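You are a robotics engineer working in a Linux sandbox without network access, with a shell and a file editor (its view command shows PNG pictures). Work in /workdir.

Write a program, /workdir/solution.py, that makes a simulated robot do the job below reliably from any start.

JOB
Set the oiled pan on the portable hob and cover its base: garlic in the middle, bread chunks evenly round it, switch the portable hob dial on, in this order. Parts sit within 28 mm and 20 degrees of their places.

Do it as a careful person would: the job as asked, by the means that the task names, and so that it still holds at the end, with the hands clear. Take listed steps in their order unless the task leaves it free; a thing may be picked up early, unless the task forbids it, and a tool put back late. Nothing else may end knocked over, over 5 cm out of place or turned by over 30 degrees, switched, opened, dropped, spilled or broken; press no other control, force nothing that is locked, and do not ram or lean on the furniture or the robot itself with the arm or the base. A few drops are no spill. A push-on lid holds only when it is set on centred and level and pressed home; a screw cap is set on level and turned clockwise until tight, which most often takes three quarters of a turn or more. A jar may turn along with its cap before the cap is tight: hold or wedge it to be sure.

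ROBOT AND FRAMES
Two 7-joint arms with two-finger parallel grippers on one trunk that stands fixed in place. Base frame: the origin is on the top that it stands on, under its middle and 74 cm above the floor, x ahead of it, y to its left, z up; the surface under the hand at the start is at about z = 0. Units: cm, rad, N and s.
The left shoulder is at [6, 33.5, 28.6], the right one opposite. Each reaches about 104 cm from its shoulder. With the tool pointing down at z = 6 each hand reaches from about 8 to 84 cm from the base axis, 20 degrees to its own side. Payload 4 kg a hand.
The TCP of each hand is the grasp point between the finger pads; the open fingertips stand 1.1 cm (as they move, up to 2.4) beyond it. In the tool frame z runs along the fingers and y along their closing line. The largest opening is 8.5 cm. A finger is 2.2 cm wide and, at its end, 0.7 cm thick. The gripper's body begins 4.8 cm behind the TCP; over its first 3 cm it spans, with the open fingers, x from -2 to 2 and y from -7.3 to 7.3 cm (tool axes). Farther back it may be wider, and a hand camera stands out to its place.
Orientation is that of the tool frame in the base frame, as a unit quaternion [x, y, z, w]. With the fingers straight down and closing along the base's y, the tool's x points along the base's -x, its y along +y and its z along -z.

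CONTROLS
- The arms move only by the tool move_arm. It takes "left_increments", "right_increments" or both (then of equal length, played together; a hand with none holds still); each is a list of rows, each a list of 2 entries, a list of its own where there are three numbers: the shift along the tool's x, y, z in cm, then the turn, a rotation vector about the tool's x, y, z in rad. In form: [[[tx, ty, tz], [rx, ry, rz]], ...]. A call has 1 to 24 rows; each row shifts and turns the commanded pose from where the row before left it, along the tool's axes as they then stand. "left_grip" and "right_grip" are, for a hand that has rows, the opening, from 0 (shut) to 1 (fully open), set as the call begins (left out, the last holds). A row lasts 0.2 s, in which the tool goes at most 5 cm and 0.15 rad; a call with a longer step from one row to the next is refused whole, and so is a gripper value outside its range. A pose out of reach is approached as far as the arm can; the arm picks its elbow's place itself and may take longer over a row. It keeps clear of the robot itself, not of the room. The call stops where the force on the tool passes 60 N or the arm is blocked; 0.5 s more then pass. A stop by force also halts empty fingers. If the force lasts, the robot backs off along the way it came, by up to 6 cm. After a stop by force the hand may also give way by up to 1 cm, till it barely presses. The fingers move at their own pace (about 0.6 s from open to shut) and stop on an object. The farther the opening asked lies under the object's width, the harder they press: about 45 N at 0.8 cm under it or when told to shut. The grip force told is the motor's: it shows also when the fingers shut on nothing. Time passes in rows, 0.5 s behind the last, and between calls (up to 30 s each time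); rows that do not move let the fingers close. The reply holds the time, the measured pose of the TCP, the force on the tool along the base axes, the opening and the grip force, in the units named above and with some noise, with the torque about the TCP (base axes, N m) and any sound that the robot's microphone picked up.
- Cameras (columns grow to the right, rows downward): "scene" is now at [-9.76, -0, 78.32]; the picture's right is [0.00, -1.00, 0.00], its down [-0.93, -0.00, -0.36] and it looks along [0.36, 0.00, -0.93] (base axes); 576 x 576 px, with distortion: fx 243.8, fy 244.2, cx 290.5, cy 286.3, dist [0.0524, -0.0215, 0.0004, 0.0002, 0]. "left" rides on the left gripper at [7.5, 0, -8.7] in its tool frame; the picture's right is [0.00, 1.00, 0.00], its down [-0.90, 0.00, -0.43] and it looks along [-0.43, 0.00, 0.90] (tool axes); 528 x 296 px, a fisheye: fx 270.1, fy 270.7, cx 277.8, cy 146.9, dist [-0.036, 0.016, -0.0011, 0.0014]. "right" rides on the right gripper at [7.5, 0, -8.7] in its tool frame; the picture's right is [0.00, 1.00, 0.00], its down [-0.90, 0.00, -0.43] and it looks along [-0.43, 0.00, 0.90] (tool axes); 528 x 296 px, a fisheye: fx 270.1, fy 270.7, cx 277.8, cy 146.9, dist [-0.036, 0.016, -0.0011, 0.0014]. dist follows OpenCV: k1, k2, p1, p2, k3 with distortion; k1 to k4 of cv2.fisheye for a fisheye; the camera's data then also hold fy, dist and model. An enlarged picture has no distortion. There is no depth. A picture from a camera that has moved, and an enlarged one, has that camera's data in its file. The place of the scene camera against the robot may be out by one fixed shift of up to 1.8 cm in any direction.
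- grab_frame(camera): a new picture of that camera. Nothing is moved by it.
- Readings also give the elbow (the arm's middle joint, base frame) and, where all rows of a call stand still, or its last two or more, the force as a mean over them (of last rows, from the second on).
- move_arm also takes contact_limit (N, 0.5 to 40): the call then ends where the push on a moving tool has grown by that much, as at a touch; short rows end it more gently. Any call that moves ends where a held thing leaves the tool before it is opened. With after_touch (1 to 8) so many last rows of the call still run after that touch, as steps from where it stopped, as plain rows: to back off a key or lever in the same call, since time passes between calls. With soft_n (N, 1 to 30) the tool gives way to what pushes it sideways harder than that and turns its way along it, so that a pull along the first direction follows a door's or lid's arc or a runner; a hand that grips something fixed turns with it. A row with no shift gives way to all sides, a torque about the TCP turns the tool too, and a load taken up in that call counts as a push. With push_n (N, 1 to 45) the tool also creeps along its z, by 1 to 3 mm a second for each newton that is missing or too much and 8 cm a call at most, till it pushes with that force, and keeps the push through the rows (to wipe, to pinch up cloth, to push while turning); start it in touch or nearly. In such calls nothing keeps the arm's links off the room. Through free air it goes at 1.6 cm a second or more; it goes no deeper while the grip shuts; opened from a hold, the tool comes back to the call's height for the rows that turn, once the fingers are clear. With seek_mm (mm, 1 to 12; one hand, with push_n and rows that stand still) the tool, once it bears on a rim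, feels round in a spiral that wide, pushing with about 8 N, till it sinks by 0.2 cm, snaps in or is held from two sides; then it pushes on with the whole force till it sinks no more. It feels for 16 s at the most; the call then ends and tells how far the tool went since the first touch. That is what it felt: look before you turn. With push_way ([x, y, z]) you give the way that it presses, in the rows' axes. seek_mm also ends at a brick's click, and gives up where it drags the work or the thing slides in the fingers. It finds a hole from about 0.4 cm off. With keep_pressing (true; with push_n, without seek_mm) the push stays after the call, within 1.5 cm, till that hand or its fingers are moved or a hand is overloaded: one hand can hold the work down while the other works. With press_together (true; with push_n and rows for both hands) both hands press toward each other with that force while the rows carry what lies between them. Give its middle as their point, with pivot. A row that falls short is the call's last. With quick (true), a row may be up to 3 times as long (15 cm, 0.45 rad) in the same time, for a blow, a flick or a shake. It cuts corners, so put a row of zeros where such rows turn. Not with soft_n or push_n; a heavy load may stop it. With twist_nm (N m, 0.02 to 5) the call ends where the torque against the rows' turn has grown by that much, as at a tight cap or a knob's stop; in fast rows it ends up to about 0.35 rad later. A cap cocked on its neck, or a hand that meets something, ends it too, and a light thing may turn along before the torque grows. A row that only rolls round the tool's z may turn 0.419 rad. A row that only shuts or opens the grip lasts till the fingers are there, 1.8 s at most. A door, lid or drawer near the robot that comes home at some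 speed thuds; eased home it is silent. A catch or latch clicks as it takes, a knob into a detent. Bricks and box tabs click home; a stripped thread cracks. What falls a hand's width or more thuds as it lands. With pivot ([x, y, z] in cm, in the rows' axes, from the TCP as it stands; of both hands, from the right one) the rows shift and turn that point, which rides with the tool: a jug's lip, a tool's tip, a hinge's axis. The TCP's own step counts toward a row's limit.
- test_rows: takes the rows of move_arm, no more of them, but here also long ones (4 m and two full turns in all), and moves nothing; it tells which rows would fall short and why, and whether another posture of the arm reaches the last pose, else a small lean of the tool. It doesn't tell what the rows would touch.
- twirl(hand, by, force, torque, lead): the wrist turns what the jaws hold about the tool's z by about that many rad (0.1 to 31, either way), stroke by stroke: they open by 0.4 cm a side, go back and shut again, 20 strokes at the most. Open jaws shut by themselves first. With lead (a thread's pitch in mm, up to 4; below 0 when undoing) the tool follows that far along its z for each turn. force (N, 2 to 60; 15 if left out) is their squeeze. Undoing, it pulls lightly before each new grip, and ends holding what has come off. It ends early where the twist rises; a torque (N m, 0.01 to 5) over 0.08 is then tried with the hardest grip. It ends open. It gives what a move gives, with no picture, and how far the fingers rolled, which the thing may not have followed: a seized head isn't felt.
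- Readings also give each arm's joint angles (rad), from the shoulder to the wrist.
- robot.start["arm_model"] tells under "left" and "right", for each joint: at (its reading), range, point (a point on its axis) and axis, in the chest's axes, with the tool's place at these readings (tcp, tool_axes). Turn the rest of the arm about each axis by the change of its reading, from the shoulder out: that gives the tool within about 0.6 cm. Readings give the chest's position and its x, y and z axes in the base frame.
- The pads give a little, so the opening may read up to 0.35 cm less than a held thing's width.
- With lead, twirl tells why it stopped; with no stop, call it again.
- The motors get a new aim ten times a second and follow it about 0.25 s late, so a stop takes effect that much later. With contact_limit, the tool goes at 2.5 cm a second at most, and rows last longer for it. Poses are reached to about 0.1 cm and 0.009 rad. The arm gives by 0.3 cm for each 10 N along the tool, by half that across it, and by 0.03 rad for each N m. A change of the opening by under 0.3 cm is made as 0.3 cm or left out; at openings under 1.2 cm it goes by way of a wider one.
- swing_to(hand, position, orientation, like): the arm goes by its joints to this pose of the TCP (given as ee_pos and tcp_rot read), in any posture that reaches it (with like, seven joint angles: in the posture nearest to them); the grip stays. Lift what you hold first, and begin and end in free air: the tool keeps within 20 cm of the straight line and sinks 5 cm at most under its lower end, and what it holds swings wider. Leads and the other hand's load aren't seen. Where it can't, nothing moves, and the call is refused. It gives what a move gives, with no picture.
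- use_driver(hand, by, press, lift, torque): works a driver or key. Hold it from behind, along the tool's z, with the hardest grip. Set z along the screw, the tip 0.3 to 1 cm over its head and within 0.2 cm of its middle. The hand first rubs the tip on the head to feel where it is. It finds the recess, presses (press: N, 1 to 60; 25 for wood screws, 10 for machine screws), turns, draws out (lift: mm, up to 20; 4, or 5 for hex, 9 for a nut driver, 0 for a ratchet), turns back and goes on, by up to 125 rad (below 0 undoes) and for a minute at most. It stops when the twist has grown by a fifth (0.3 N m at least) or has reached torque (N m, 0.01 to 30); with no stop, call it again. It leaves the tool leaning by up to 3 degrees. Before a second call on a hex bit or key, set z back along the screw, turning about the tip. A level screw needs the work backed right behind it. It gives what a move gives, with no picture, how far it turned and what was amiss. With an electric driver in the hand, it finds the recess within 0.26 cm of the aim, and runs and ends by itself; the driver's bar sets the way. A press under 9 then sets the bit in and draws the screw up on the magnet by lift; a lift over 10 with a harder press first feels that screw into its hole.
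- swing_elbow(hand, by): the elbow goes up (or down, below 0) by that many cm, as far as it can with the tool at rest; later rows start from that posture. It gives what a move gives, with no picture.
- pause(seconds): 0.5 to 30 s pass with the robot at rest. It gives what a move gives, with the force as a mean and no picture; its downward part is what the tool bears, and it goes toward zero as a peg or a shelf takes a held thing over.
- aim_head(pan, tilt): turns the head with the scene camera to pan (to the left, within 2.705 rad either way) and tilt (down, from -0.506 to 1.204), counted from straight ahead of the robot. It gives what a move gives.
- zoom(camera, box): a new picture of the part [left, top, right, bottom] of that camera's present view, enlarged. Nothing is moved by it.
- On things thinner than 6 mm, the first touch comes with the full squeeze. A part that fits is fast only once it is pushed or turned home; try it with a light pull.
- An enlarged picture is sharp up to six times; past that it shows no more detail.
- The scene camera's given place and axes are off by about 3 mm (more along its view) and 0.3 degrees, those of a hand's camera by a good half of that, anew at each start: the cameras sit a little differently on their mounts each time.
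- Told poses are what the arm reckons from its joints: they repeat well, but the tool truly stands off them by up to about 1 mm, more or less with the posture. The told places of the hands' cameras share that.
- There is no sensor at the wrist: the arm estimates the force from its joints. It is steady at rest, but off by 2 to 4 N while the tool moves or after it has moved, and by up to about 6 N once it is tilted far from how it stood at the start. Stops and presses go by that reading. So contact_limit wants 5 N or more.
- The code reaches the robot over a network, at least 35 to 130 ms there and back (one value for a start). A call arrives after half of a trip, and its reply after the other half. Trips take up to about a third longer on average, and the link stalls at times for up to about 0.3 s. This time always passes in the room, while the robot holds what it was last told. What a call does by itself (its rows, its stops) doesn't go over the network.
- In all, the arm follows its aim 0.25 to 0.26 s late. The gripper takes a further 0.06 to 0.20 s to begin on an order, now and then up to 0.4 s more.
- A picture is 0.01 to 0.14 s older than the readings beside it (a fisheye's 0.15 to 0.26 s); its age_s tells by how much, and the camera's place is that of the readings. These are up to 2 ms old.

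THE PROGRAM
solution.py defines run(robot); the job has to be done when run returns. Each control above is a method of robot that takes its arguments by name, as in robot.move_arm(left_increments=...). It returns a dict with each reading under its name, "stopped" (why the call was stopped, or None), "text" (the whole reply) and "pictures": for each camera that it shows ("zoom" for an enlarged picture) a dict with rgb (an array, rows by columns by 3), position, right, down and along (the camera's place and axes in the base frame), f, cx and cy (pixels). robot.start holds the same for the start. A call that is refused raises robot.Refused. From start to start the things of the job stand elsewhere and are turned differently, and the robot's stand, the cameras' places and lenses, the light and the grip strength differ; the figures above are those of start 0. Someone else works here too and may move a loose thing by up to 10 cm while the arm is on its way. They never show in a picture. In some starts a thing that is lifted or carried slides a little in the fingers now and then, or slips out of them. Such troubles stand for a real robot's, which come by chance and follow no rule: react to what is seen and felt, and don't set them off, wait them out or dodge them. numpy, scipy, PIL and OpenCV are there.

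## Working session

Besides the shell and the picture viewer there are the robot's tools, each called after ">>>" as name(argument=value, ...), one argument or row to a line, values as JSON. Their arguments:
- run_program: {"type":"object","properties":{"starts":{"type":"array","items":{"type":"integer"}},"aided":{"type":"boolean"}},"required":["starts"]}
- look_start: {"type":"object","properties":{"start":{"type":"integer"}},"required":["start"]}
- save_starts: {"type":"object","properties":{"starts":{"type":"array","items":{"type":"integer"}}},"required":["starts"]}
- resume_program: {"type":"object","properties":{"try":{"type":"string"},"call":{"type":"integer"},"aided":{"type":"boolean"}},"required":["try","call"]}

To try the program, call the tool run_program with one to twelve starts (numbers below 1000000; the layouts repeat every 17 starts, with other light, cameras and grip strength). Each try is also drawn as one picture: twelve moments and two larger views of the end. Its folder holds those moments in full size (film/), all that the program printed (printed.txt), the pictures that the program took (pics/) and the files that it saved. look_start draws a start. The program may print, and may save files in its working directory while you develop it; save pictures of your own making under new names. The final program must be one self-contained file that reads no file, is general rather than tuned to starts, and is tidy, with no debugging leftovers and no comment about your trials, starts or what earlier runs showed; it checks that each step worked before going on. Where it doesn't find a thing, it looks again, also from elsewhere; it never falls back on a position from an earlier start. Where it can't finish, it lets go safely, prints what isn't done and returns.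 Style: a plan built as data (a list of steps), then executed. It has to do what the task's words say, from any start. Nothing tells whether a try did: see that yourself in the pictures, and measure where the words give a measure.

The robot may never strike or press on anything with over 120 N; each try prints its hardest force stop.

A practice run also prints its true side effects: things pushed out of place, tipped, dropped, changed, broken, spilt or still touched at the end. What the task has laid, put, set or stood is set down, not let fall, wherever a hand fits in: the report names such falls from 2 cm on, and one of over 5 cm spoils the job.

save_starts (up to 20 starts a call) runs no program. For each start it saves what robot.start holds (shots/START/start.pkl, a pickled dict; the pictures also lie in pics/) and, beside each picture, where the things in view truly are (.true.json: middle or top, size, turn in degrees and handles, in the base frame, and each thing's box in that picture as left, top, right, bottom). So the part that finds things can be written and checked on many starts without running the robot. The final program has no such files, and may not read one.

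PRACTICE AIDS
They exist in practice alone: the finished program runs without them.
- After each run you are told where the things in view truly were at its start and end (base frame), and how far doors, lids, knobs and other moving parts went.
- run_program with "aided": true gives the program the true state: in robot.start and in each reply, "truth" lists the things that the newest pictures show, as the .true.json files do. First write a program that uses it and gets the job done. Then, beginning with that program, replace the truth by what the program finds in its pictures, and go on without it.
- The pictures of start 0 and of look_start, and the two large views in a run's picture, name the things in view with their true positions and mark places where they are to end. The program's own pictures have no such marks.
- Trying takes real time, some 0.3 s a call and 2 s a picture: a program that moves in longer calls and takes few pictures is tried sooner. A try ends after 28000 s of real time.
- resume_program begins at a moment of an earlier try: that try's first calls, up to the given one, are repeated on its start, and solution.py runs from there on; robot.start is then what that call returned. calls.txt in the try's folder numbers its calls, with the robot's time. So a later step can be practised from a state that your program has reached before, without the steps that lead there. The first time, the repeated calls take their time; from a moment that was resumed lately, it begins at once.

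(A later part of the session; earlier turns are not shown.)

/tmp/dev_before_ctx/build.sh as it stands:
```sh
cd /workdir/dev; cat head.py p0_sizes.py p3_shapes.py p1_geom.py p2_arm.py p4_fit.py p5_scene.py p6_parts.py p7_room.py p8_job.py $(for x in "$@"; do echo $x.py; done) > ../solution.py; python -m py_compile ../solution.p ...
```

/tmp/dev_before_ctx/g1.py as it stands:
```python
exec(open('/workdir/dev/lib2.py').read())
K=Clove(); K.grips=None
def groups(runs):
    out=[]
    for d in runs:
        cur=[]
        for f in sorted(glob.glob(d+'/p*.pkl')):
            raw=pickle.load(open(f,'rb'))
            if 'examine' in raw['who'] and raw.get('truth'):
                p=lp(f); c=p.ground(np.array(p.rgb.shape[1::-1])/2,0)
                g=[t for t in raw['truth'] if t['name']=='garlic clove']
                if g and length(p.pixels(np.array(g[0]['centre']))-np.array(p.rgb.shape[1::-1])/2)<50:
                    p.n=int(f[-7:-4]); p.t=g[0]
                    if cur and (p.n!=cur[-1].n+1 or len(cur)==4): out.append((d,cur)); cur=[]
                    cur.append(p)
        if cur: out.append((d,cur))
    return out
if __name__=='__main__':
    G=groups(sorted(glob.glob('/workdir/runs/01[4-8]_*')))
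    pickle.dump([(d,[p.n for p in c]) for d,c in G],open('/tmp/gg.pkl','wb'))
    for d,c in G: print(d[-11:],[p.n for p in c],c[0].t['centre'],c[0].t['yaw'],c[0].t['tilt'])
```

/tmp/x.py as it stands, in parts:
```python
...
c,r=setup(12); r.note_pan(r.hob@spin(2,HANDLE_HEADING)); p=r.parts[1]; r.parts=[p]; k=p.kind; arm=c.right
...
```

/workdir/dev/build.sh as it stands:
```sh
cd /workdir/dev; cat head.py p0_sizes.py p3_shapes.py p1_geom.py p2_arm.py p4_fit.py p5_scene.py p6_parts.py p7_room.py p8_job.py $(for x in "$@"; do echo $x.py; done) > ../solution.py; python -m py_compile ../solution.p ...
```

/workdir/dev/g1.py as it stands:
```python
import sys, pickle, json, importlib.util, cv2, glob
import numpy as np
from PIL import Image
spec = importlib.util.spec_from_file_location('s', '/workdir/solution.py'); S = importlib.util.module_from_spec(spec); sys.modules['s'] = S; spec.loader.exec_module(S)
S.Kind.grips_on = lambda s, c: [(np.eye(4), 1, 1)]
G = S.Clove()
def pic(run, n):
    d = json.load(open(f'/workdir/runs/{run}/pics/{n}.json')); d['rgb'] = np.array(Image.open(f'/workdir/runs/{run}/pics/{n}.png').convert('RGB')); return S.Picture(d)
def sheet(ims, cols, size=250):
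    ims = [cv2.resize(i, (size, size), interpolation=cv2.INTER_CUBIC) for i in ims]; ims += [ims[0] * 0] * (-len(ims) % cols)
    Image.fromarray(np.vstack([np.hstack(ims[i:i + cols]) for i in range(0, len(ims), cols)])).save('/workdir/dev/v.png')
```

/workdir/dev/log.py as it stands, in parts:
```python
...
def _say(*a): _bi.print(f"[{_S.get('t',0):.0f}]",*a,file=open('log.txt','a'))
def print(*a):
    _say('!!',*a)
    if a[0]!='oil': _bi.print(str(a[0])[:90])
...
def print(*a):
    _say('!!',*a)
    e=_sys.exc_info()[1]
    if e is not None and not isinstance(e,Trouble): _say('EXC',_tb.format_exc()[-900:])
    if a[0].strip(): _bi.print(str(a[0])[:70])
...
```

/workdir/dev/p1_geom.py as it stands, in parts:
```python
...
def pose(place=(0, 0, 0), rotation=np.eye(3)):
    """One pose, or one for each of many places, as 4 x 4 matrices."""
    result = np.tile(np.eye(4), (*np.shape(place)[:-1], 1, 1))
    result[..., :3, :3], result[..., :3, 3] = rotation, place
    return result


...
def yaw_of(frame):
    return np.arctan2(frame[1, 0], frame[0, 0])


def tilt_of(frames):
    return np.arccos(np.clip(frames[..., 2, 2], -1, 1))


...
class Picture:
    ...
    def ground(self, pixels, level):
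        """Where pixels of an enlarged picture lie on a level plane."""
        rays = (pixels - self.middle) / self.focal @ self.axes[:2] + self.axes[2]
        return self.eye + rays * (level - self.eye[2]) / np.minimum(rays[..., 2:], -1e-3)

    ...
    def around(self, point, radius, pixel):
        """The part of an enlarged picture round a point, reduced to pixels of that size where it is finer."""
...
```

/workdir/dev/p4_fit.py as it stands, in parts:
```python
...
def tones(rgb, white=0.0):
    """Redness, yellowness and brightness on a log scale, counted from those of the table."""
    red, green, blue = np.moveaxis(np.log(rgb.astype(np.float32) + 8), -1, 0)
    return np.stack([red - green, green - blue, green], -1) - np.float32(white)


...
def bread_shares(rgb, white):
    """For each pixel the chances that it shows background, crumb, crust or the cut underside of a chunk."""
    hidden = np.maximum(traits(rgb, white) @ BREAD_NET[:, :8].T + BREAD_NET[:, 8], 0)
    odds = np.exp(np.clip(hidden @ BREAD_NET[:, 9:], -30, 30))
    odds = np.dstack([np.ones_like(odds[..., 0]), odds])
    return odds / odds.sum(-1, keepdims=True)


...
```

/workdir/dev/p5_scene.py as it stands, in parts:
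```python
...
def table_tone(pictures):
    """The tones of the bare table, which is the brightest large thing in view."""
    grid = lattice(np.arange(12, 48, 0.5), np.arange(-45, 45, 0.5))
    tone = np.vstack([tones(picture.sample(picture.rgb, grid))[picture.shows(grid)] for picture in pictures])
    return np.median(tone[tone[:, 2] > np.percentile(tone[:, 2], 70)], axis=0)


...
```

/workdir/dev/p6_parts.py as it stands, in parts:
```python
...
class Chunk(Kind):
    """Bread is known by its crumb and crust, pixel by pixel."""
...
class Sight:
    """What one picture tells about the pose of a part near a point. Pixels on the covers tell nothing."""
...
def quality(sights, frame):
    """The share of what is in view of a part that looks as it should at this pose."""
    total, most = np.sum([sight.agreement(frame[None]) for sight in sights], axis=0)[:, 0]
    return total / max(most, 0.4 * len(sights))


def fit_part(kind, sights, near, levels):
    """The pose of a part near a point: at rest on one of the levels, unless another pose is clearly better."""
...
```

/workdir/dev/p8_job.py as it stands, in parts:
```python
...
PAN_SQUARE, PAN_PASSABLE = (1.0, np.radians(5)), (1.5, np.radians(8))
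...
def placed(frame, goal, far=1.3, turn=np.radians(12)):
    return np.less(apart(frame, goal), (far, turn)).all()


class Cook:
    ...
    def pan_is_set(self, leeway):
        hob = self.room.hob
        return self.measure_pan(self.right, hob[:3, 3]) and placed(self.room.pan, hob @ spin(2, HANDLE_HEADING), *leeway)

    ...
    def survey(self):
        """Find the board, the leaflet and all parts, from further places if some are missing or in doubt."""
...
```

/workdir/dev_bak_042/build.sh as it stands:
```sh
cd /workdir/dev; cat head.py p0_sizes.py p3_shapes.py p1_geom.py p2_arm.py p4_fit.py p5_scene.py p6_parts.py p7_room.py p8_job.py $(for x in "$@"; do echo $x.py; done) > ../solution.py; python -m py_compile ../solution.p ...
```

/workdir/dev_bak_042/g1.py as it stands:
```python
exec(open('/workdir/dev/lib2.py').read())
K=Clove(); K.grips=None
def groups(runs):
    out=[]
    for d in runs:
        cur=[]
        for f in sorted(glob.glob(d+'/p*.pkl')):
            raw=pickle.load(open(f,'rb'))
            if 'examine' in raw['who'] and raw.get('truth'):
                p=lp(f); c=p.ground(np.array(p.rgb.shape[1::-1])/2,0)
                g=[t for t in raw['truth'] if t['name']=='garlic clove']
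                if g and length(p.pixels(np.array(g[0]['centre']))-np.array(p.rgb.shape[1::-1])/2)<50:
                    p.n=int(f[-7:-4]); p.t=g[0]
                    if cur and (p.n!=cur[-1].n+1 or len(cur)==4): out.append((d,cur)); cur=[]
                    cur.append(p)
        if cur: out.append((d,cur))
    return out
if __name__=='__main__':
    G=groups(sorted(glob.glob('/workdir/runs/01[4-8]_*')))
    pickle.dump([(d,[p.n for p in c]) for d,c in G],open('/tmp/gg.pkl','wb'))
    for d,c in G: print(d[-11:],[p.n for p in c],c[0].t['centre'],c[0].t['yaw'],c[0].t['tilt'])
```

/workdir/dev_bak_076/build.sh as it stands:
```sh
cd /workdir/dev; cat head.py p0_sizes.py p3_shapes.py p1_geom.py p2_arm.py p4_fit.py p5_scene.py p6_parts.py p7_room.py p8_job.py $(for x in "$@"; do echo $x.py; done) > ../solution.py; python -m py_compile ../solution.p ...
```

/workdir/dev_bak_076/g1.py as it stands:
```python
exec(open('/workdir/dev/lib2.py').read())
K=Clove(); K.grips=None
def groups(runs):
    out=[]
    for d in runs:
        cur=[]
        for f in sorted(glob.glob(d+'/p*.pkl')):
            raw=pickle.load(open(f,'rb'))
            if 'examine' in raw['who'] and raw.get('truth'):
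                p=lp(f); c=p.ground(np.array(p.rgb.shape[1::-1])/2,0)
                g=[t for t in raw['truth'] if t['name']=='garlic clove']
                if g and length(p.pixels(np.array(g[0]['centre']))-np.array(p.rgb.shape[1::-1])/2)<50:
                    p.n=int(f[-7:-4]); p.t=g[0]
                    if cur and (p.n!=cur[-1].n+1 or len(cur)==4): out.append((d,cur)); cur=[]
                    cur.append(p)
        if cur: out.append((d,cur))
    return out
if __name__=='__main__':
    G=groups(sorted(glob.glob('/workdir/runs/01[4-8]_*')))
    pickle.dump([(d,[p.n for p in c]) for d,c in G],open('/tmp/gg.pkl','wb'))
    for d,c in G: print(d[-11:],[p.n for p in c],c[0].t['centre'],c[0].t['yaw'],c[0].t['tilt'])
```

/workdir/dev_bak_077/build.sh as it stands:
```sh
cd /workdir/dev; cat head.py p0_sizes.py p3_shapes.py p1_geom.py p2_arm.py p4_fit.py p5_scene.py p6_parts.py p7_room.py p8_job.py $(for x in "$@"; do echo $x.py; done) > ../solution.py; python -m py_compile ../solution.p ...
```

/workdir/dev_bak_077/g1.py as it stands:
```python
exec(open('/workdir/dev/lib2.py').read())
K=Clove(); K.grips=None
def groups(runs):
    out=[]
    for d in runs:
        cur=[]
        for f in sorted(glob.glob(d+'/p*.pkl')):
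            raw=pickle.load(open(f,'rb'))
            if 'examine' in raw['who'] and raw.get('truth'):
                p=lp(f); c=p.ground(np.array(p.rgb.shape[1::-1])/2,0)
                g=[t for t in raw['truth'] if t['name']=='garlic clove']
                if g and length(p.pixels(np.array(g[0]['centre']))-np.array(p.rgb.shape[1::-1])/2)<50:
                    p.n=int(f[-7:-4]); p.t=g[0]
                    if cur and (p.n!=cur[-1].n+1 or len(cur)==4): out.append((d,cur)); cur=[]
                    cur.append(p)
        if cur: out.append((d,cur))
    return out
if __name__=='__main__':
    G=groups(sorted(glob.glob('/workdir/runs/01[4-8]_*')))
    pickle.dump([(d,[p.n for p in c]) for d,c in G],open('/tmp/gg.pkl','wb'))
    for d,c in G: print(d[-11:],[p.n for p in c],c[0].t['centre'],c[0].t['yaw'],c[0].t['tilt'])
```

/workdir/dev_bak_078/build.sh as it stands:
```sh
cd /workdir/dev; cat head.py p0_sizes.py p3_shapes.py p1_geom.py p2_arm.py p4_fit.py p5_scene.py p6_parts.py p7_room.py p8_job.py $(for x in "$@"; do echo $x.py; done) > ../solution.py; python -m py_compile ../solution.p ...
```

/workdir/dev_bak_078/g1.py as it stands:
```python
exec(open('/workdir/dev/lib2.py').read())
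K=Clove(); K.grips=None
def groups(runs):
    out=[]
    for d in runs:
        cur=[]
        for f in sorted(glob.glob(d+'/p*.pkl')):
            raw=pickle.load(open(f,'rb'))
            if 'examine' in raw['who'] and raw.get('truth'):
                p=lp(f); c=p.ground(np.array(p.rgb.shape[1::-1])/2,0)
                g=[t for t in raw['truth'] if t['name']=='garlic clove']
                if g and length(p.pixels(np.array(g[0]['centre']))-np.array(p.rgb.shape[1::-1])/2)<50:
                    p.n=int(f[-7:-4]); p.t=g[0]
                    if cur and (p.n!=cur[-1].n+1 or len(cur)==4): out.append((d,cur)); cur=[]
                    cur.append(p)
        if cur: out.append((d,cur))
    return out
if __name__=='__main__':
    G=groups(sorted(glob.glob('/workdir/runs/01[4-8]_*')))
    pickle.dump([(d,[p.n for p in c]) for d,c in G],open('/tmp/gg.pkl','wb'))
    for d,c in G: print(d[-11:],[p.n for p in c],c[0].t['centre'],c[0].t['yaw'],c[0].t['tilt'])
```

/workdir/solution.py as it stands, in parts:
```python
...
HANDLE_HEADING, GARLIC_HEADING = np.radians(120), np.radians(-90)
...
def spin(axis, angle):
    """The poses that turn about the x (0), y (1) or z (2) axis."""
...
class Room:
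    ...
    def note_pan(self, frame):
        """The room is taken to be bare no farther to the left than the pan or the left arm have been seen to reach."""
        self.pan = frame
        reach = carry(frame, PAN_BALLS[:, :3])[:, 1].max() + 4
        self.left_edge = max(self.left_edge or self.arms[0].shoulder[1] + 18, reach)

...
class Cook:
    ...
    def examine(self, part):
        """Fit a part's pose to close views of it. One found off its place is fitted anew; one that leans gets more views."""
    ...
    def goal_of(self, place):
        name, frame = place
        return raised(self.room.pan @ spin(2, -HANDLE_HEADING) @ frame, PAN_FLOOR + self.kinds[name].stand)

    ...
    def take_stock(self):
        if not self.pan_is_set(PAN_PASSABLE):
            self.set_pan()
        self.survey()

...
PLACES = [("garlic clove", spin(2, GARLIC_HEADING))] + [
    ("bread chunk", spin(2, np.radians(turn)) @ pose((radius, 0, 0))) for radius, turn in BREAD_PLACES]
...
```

```bash
cd /workdir && cat > dev/g2.py <<'EOF'
exec(open('/workdir/dev/g1.py').read())
C=S.Chunk()
def f(F): return f"{F[:3,3].round(1)} y{np.degrees(S.yaw_of(F)):.0f} t{np.degrees(S.tilt_of(F)):.0f}"
def ray(p):
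    r=(np.array(p.rgb.shape[1::-1])/2-p.middle)/p.focal@p.axes[:2]+p.axes[2]; return r/np.linalg.norm(r)
runs=sorted(d.split('/')[-1] for d in glob.glob('/workdir/runs/07[78]_start*'))[int(sys.argv[1])::2]
tot=trig=0
for R in runs:
    names=sorted((x.split('/')[-1][:-5] for x in glob.glob(f'/workdir/runs/{R}/pics/*.json')),key=lambda n:int(n.split('_')[0]))
    if len(names)<40: continue
    wide=[n for n in names if n.endswith('right')][3:7]; w=S.table_tone([pic(R,n) for n in wide])
    Z=[(n,pic(R,n)) for n in names if n.endswith('zoom')]; Z=[(n,p) for n,p in Z if 800<p.focal[0]<1400]
    for n,p in Z:
        g=p.ground(np.array(p.rgb.shape[1::-1])/2,6.6); t=S.tones(p.rgb[::8,::8],w)[...,1]
        if np.median(t)>.7:
            s=[S.Sight(G,p,w,g)]; F=S.fit_part(G,s,g,[6.6-G.stand])
            if np.linalg.norm(F[:3,3]-g)>.5: F=S.fit_part(G,s,F[:3,3],[6.6-G.stand])
            print('INPAN',R,n,f(F),round(S.quality(s,F),2),flush=True); break
    i=0
    while i<len(Z)-1:
        (n,a),(m,b)=Z[i],Z[i+1]; i+=1
        if abs(a.focal[0]/b.focal[0]-1)>.03 or np.linalg.norm(a.eye+25*ray(a)-b.eye-25*ray(b))>1.2 or np.linalg.norm(a.eye-b.eye)<5: continue
        near=(a.eye+25*ray(a)+b.eye+25*ray(b))/2; P=[a,b]; i+=1
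        while i<len(Z) and len(P)<4 and np.linalg.norm(Z[i][1].eye+25*ray(Z[i][1])-near)<1.2: P.append(Z[i][1]); i+=1
        P=P[:4] if len(P)>3 else P[:2]
        K=C if 1-S.bread_shares(a.around(near,1.5,.05).rgb,w)[...,0].mean()>.3 else G
        lv=[l for l in (0,1.6,5.75) if abs(near[2]-K.stand-l)<1.3] or [0,1.6]
        s=[S.Sight(K,p,w,near) for p in P]; F=S.fit_part(K,s,near,lv); tot+=1
        if np.linalg.norm(F[:3,3]-near)>.5:
            trig+=1; H=S.fit_part(K,s,F[:3,3],lv)
            if not S.placed(F,H,.4,.2): print(R[-4:],n,K.name[0],len(P),near.round(1),'|',f(F),round(S.quality(s,F),2),'->',f(H),round(S.quality(s,H),2),flush=True)
print('groups',tot,'second pass',trig)
EOF
(OMP_NUM_THREADS=1 timeout 400 python dev/g2.py 0 > /tmp/g0.txt 2>&1 & OMP_NUM_THREADS=1 timeout 400 python dev/g2.py 1 > /tmp/g1.txt 2>&1; wait); grep -h INPAN /tmp/g0.txt /tmp/g1.txt; grep -hv INPAN /tmp/g0.txt /tmp/g1.txt
```

```text
INPAN 077_start1055 108_zoom [38.9  8.6  6.5] y-89 t0 1.32
INPAN 077_start1057 374_zoom [38.6 14.2  6.5] y-93 t0 1.29
INPAN 077_start1063 176_zoom [39.   8.4  6.6] y-90 t0 1.31
INPAN 078_start1062 195_zoom [42.2 12.   5.9] y-40 t76 -0.13
INPAN 078_start1066 137_zoom [38.8 12.9  6.6] y-87 t0 1.33
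INPAN 078_start1068 110_zoom [39.   3.8  6.6] y-89 t0 1.4
INPAN 078_start1070 151_zoom [38.8  8.3  6.5] y-91 t0 1.31
INPAN 078_start1074 152_zoom [39.  13.7  6.6] y87 t151 1.33
INPAN 077_start1056 144_zoom [38.1  8.3  6.6] y-90 t0 1.35
INPAN 077_start1060 105_zoom [38.7 -1.6  6.5] y-91 t0 1.3
INPAN 078_start1067 148_zoom [33.5  8.8  6.5] y-94 t0 1.22
INPAN 078_start1071 465_zoom [34.   4.3  6.6] y-93 t0 1.3
INPAN 078_start1073 146_zoom [38.9  8.4  6.5] y-90 t0 1.31
1057 188_zoom g 4 [ 41.2 -22.5   3.2] | [ 39.7 -23.6   2.7] y-95 t13 1.15 -> [ 39.6 -23.5   2.6] y-94 t0 1.1
1057 235_zoom g 4 [ 40.9 -22.1   3.1] | [ 41.  -22.7   2.9] y-179 t96 0.84 -> [ 41.4 -22.7   3. ] y2 t82 0.88
1059 239_zoom g 4 [ 17.4 -11.7   1.7] | [ 17.8 -10.5   2.4] y-69 t142 0.07 -> [ 17.6 -10.1   2.4] y135 t151 0.08
1061 076_zoom g 2 [46.7 -7.2  0.6] | [46.5 -7.2  2.2] y10 t30 1.11 -> [46.4 -7.3  0.9] y1 t0 0.42
1062 640_zoom b 4 [ 38.4 -16.5   4.1] | [ 39.8 -18.    3.5] y-81 t133 0.83 -> [ 40.3 -18.6   2.9] y123 t158 0.94
1062 651_zoom b 4 [ 39.7 -17.5   4.7] | [ 39.8 -18.2   3.2] y-86 t128 0.81 -> [ 40.3 -18.6   2.9] y121 t160 0.92
1072 120_zoom g 4 [ 32.9 -20.5   3.1] | [ 32.8 -20.1   1.8] y-91 t119 -0.51 -> [ 32.8 -20.5   1.7] y-98 t121 -0.5
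groups 160 second pass 34
1058 485_zoom g 4 [ 41.9 -16.6   3. ] | [ 40.8 -16.    2.1] y-96 t83 -0.49 -> [ 40.2 -16.4   1.6] y-101 t126 -0.49
1071 960_zoom g 4 [ 36.6 -24.3   4.1] | [ 38.4 -26.2   0.2] y90 t137 -0.31 -> [ 41.5 -27.1   0.8] y100 t139 0.59
groups 153 second pass 51
```

```bash
cd /workdir && cp solution.py dev/final_v7.py && mkdir -p dev_bak_079 && cp dev/*.py dev/build.sh dev_bak_079/; cat dev/resume3.py; grep zoom runs/078_start1074/calls.txt | sed -n '14,22p'; cat > dev/resume4.py <<'EOF'

def _believe(c):
    c.room.note_pan(c.room.hob @ spin(2, HANDLE_HEADING)); c.take_stock()
    g = next(p for p in c.room.parts if p.kind.deceptive); _say('survey saw', _f(g.frame))
    g.frame = c.goal_of(PLACES[0]); c.examine(g)
PLAN = PLAN[:2] + [("believe", _believe)] + [PLAN[4], PLAN[-1]]
EOF
sh dev/build.sh log resume4
```

```text
# ---- development: go on from a moment at which the pan is on the hob (hob position given)
_HOB=pose([33.8,3.4,5.2])
find_hob=lambda views:_HOB.copy()
HOB_LOOKOUTS=[(40,-8)],
def _open(c): c.right.grip(4.0); c.right.slide(backed(c.right.pose,9),slack=9)
def _known(c):
    c.room.hob=_HOB.copy(); c.room.note_pan(_HOB@spin(2,HANDLE_HEADING)); c.room.left_edge=60; c.find_hob()
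PLAN=[('open',_open),PLAN[0],('known',_known),PLAN[2],('stock',Cook.pan_is_set,PAN_PASSABLE)]+PLAN[4:13]+PLAN[-1:]
83 234.3 s zoom
86 243.0 s zoom
94 264.8 s zoom
96 269.9 s zoom
98 274.4 s zoom
101 282.1 s zoom
105 294.9 s zoom
127 327.6 s zoom
129 332.6 s zoom
1971 ../solution.py
```

```bash
cd /workdir && cat > dev/resume4.py <<'EOF'

_HOB=pose([38.8,13.4,5.2])
find_hob=lambda views:_HOB.copy()
HOB_LOOKOUTS=[(40,-8)],
def _believe(c):
    c.room.hob=_HOB.copy(); c.room.note_pan(_HOB@spin(2,HANDLE_HEADING)); c.room.left_edge=60; c.find_hob()
    c.survey(); c.pan_is_set(PAN_PASSABLE)
    g = next(p for p in c.room.parts if p.kind.deceptive); _say('survey saw', _f(g.frame))
    g.frame = c.goal_of(PLACES[0]); c.examine(g)
PLAN = PLAN[:1] + [("believe", _believe)] + [PLAN[4], PLAN[-1]]
RETRIES = 3
EOF
sh dev/build.sh log resume4
```

```text
1976 ../solution.py
```

>>> resume_program(
  try="078_start1074",
  call=127,
)

```text
start 1074: the program ran to its end; ended at 700 s after 173 calls; force stops 0; side effects: none; picture: runs/079_start1074/film.png
truly, at the start (base frame, cm): oiled pan middle [34.5, 46.7, 3.3], turned -133.0 degrees; garlic clove middle [23.1, -1.2, 0.8], turned 176.0 degrees; bread chunk middle [39.8, -30.7, 1.5], turned -115.0 degrees; bread chunk middle [24.1, -22.1, 3.1], turned 164.0 degrees; bread chunk middle [35.3, -7.5, 3.1], turned -6.0 degrees; bread chunk middle [49.6, -8.0, 2.0], turned 6.0 degrees; bread chunk middle [34.9, -22.8, 3.1], turned -4.0 degrees; bread chunk middle [19.1, -9.7, 1.5], turned -107.0 degrees; bread chunk middle [42.8, -14.9, 3.1], turned 91.0 degrees; bread chunk middle [32.1, -29.5, 1.5], turned -66.0 degrees; portable hob dial middle [23.8, 6.9, 6.3], turned to 0.0 degrees (shut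 0.0, open 90.0); leaflet middle [62.4, -16.6, 13.3], turned -90.0 degrees; bread board middle [35.0, -15.1, 0.8], turned -90.0 degrees
truly, at the end (base frame, cm): oiled pan middle [35.5, 19.2, 8.5], turned -151.0 degrees; garlic clove middle [38.8, 13.6, 6.6], turned -92.0 degrees; bread chunk middle [39.8, -30.7, 1.5], turned -115.0 degrees; bread chunk middle [24.1, -22.1, 3.1], turned 164.0 degrees; bread chunk middle [35.3, -7.5, 3.1], turned -6.0 degrees; bread chunk middle [49.7, -8.0, 2.0], turned 6.0 degrees; bread chunk middle [34.9, -22.8, 3.1], turned -4.0 degrees; bread chunk middle [19.1, -9.7, 1.5], turned -107.0 degrees; bread chunk middle [42.8, -14.9, 3.1], turned 91.0 degrees; bread chunk middle [32.1, -29.5, 1.5], turned -66.0 degrees; portable hob dial middle [23.8, 6.9, 6.3], turned to 0.0 degrees (shut 0.0, open 90.0); bread board middle [35.0, -15.1, 0.8], turned -90.0 degrees
truly, parts that move: portable hob dial turns from 0 (shut) to 90 (open) degrees: 0 at the start, 0 to 0 on the way, 0 at the end
Done: the pan is on the hob with its base covered, and the hob is on.
```

```bash
cd /workdir && sh dev/build.sh && cmp solution.py dev/final_v7.py; cut -c1-170 runs/079_start1074/log.txt | head -60
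```

```text
1882 ../solution.py
[334] swing_to left
[341] swing_to right
[352] look_at_dial [23.65, 6.96, 7.3] y44 t0 shift [0. 0. 0.] 
[360] look_at_dial [24.04, 6.75, 7.3] y44 t0 shift [0. 0. 0.] 
[384] survey (32s) shift [0.22 0.02 0.04] hob [38.84, 13.35, 5.2] y0 t0 board [35.15, -14.85, 1.6] y0 t0 leaflet [52.8, -14.75, 0.0] y0 t27 call 35
[384] !!     g[39.0, 14.0, 6.6]y87 t151 | b[42.8, -14.9, 3.2]y91 | b[24.3, -22.1, 3.2]y167 | b[35.4, -7.4, 3.2]y-7 | b[35.0, -22.6, 3.2]y-4 | b[40.0, -30.6, 1.6]y-117 | b
[419] measure_pan [38.76, 13.67, 5.2] y118 t0 
[419] survey saw [38.97, 13.98, 6.62] y87 t151
[438] examine [38.96, 13.89, 6.54] y87 t151 q1.26 p21 (4s)
[456] examine [38.91, 13.89, 6.57] y87 t151 q1.24 p25 
[487] glance True [39.0, 13.85, 6.57] y88 t151 q1.37 p26 
[512] pick cost 11.8 w2.10 gap 0.7 slant 49 2.33>2.36/0.0 1.78>1.82/2.9 goal [41.0, -22.5, 3.18] y166 t72 call 81 
[520] holds True F3.0 [40.95, -22.52, 8.27] y166 t72 
[544] examine [41.12, -22.37, 2.87] y178 t49 q0.99 p30 
[560] glance False [41.12, -22.37, 2.87] y178 t49 q0.38 p31 
[576] examine [41.17, -22.31, 2.78] y176 t56 q1.19 p35 
[604] glance True [41.17, -22.33, 2.78] y176 t56 q1.23 p36 
[621] pick cost 5.5 w2.19 gap 0.7 slant 9 2.55>2.51/0.0 2.00>2.09/1.4 goal [41.0, -22.5, 2.76] y-126 t32 call 130 
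[635] holds True F1.5 [40.93, -22.58, 7.77] y-126 t32 
[647] examine [41.48, -22.17, 2.54] y-124 t0 q1.25 p38 
[657] glance True [41.48, -22.14, 2.54] y-123 t0 q1.31 p39 
[672] pick cost 1.3 w2.26 gap 0.7 slant 0 2.70>2.77/0.1 2.15>2.2/1.1 goal [38.76, 13.67, 6.55] y-92 t0 call 156 
[677] holds True F1.3 [38.9, 13.7, 11.47] y-93 t0 
[690] examine [38.9, 13.53, 6.62] y-92 t0 q1.32 p41 
[700] !! Done: the pan is on the hob with its base covered, and the hob is on.
[700] END real 416 cpu 96 pics 41 calls 170
```

```bash
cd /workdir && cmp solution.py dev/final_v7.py
```

```text
(no output)
```

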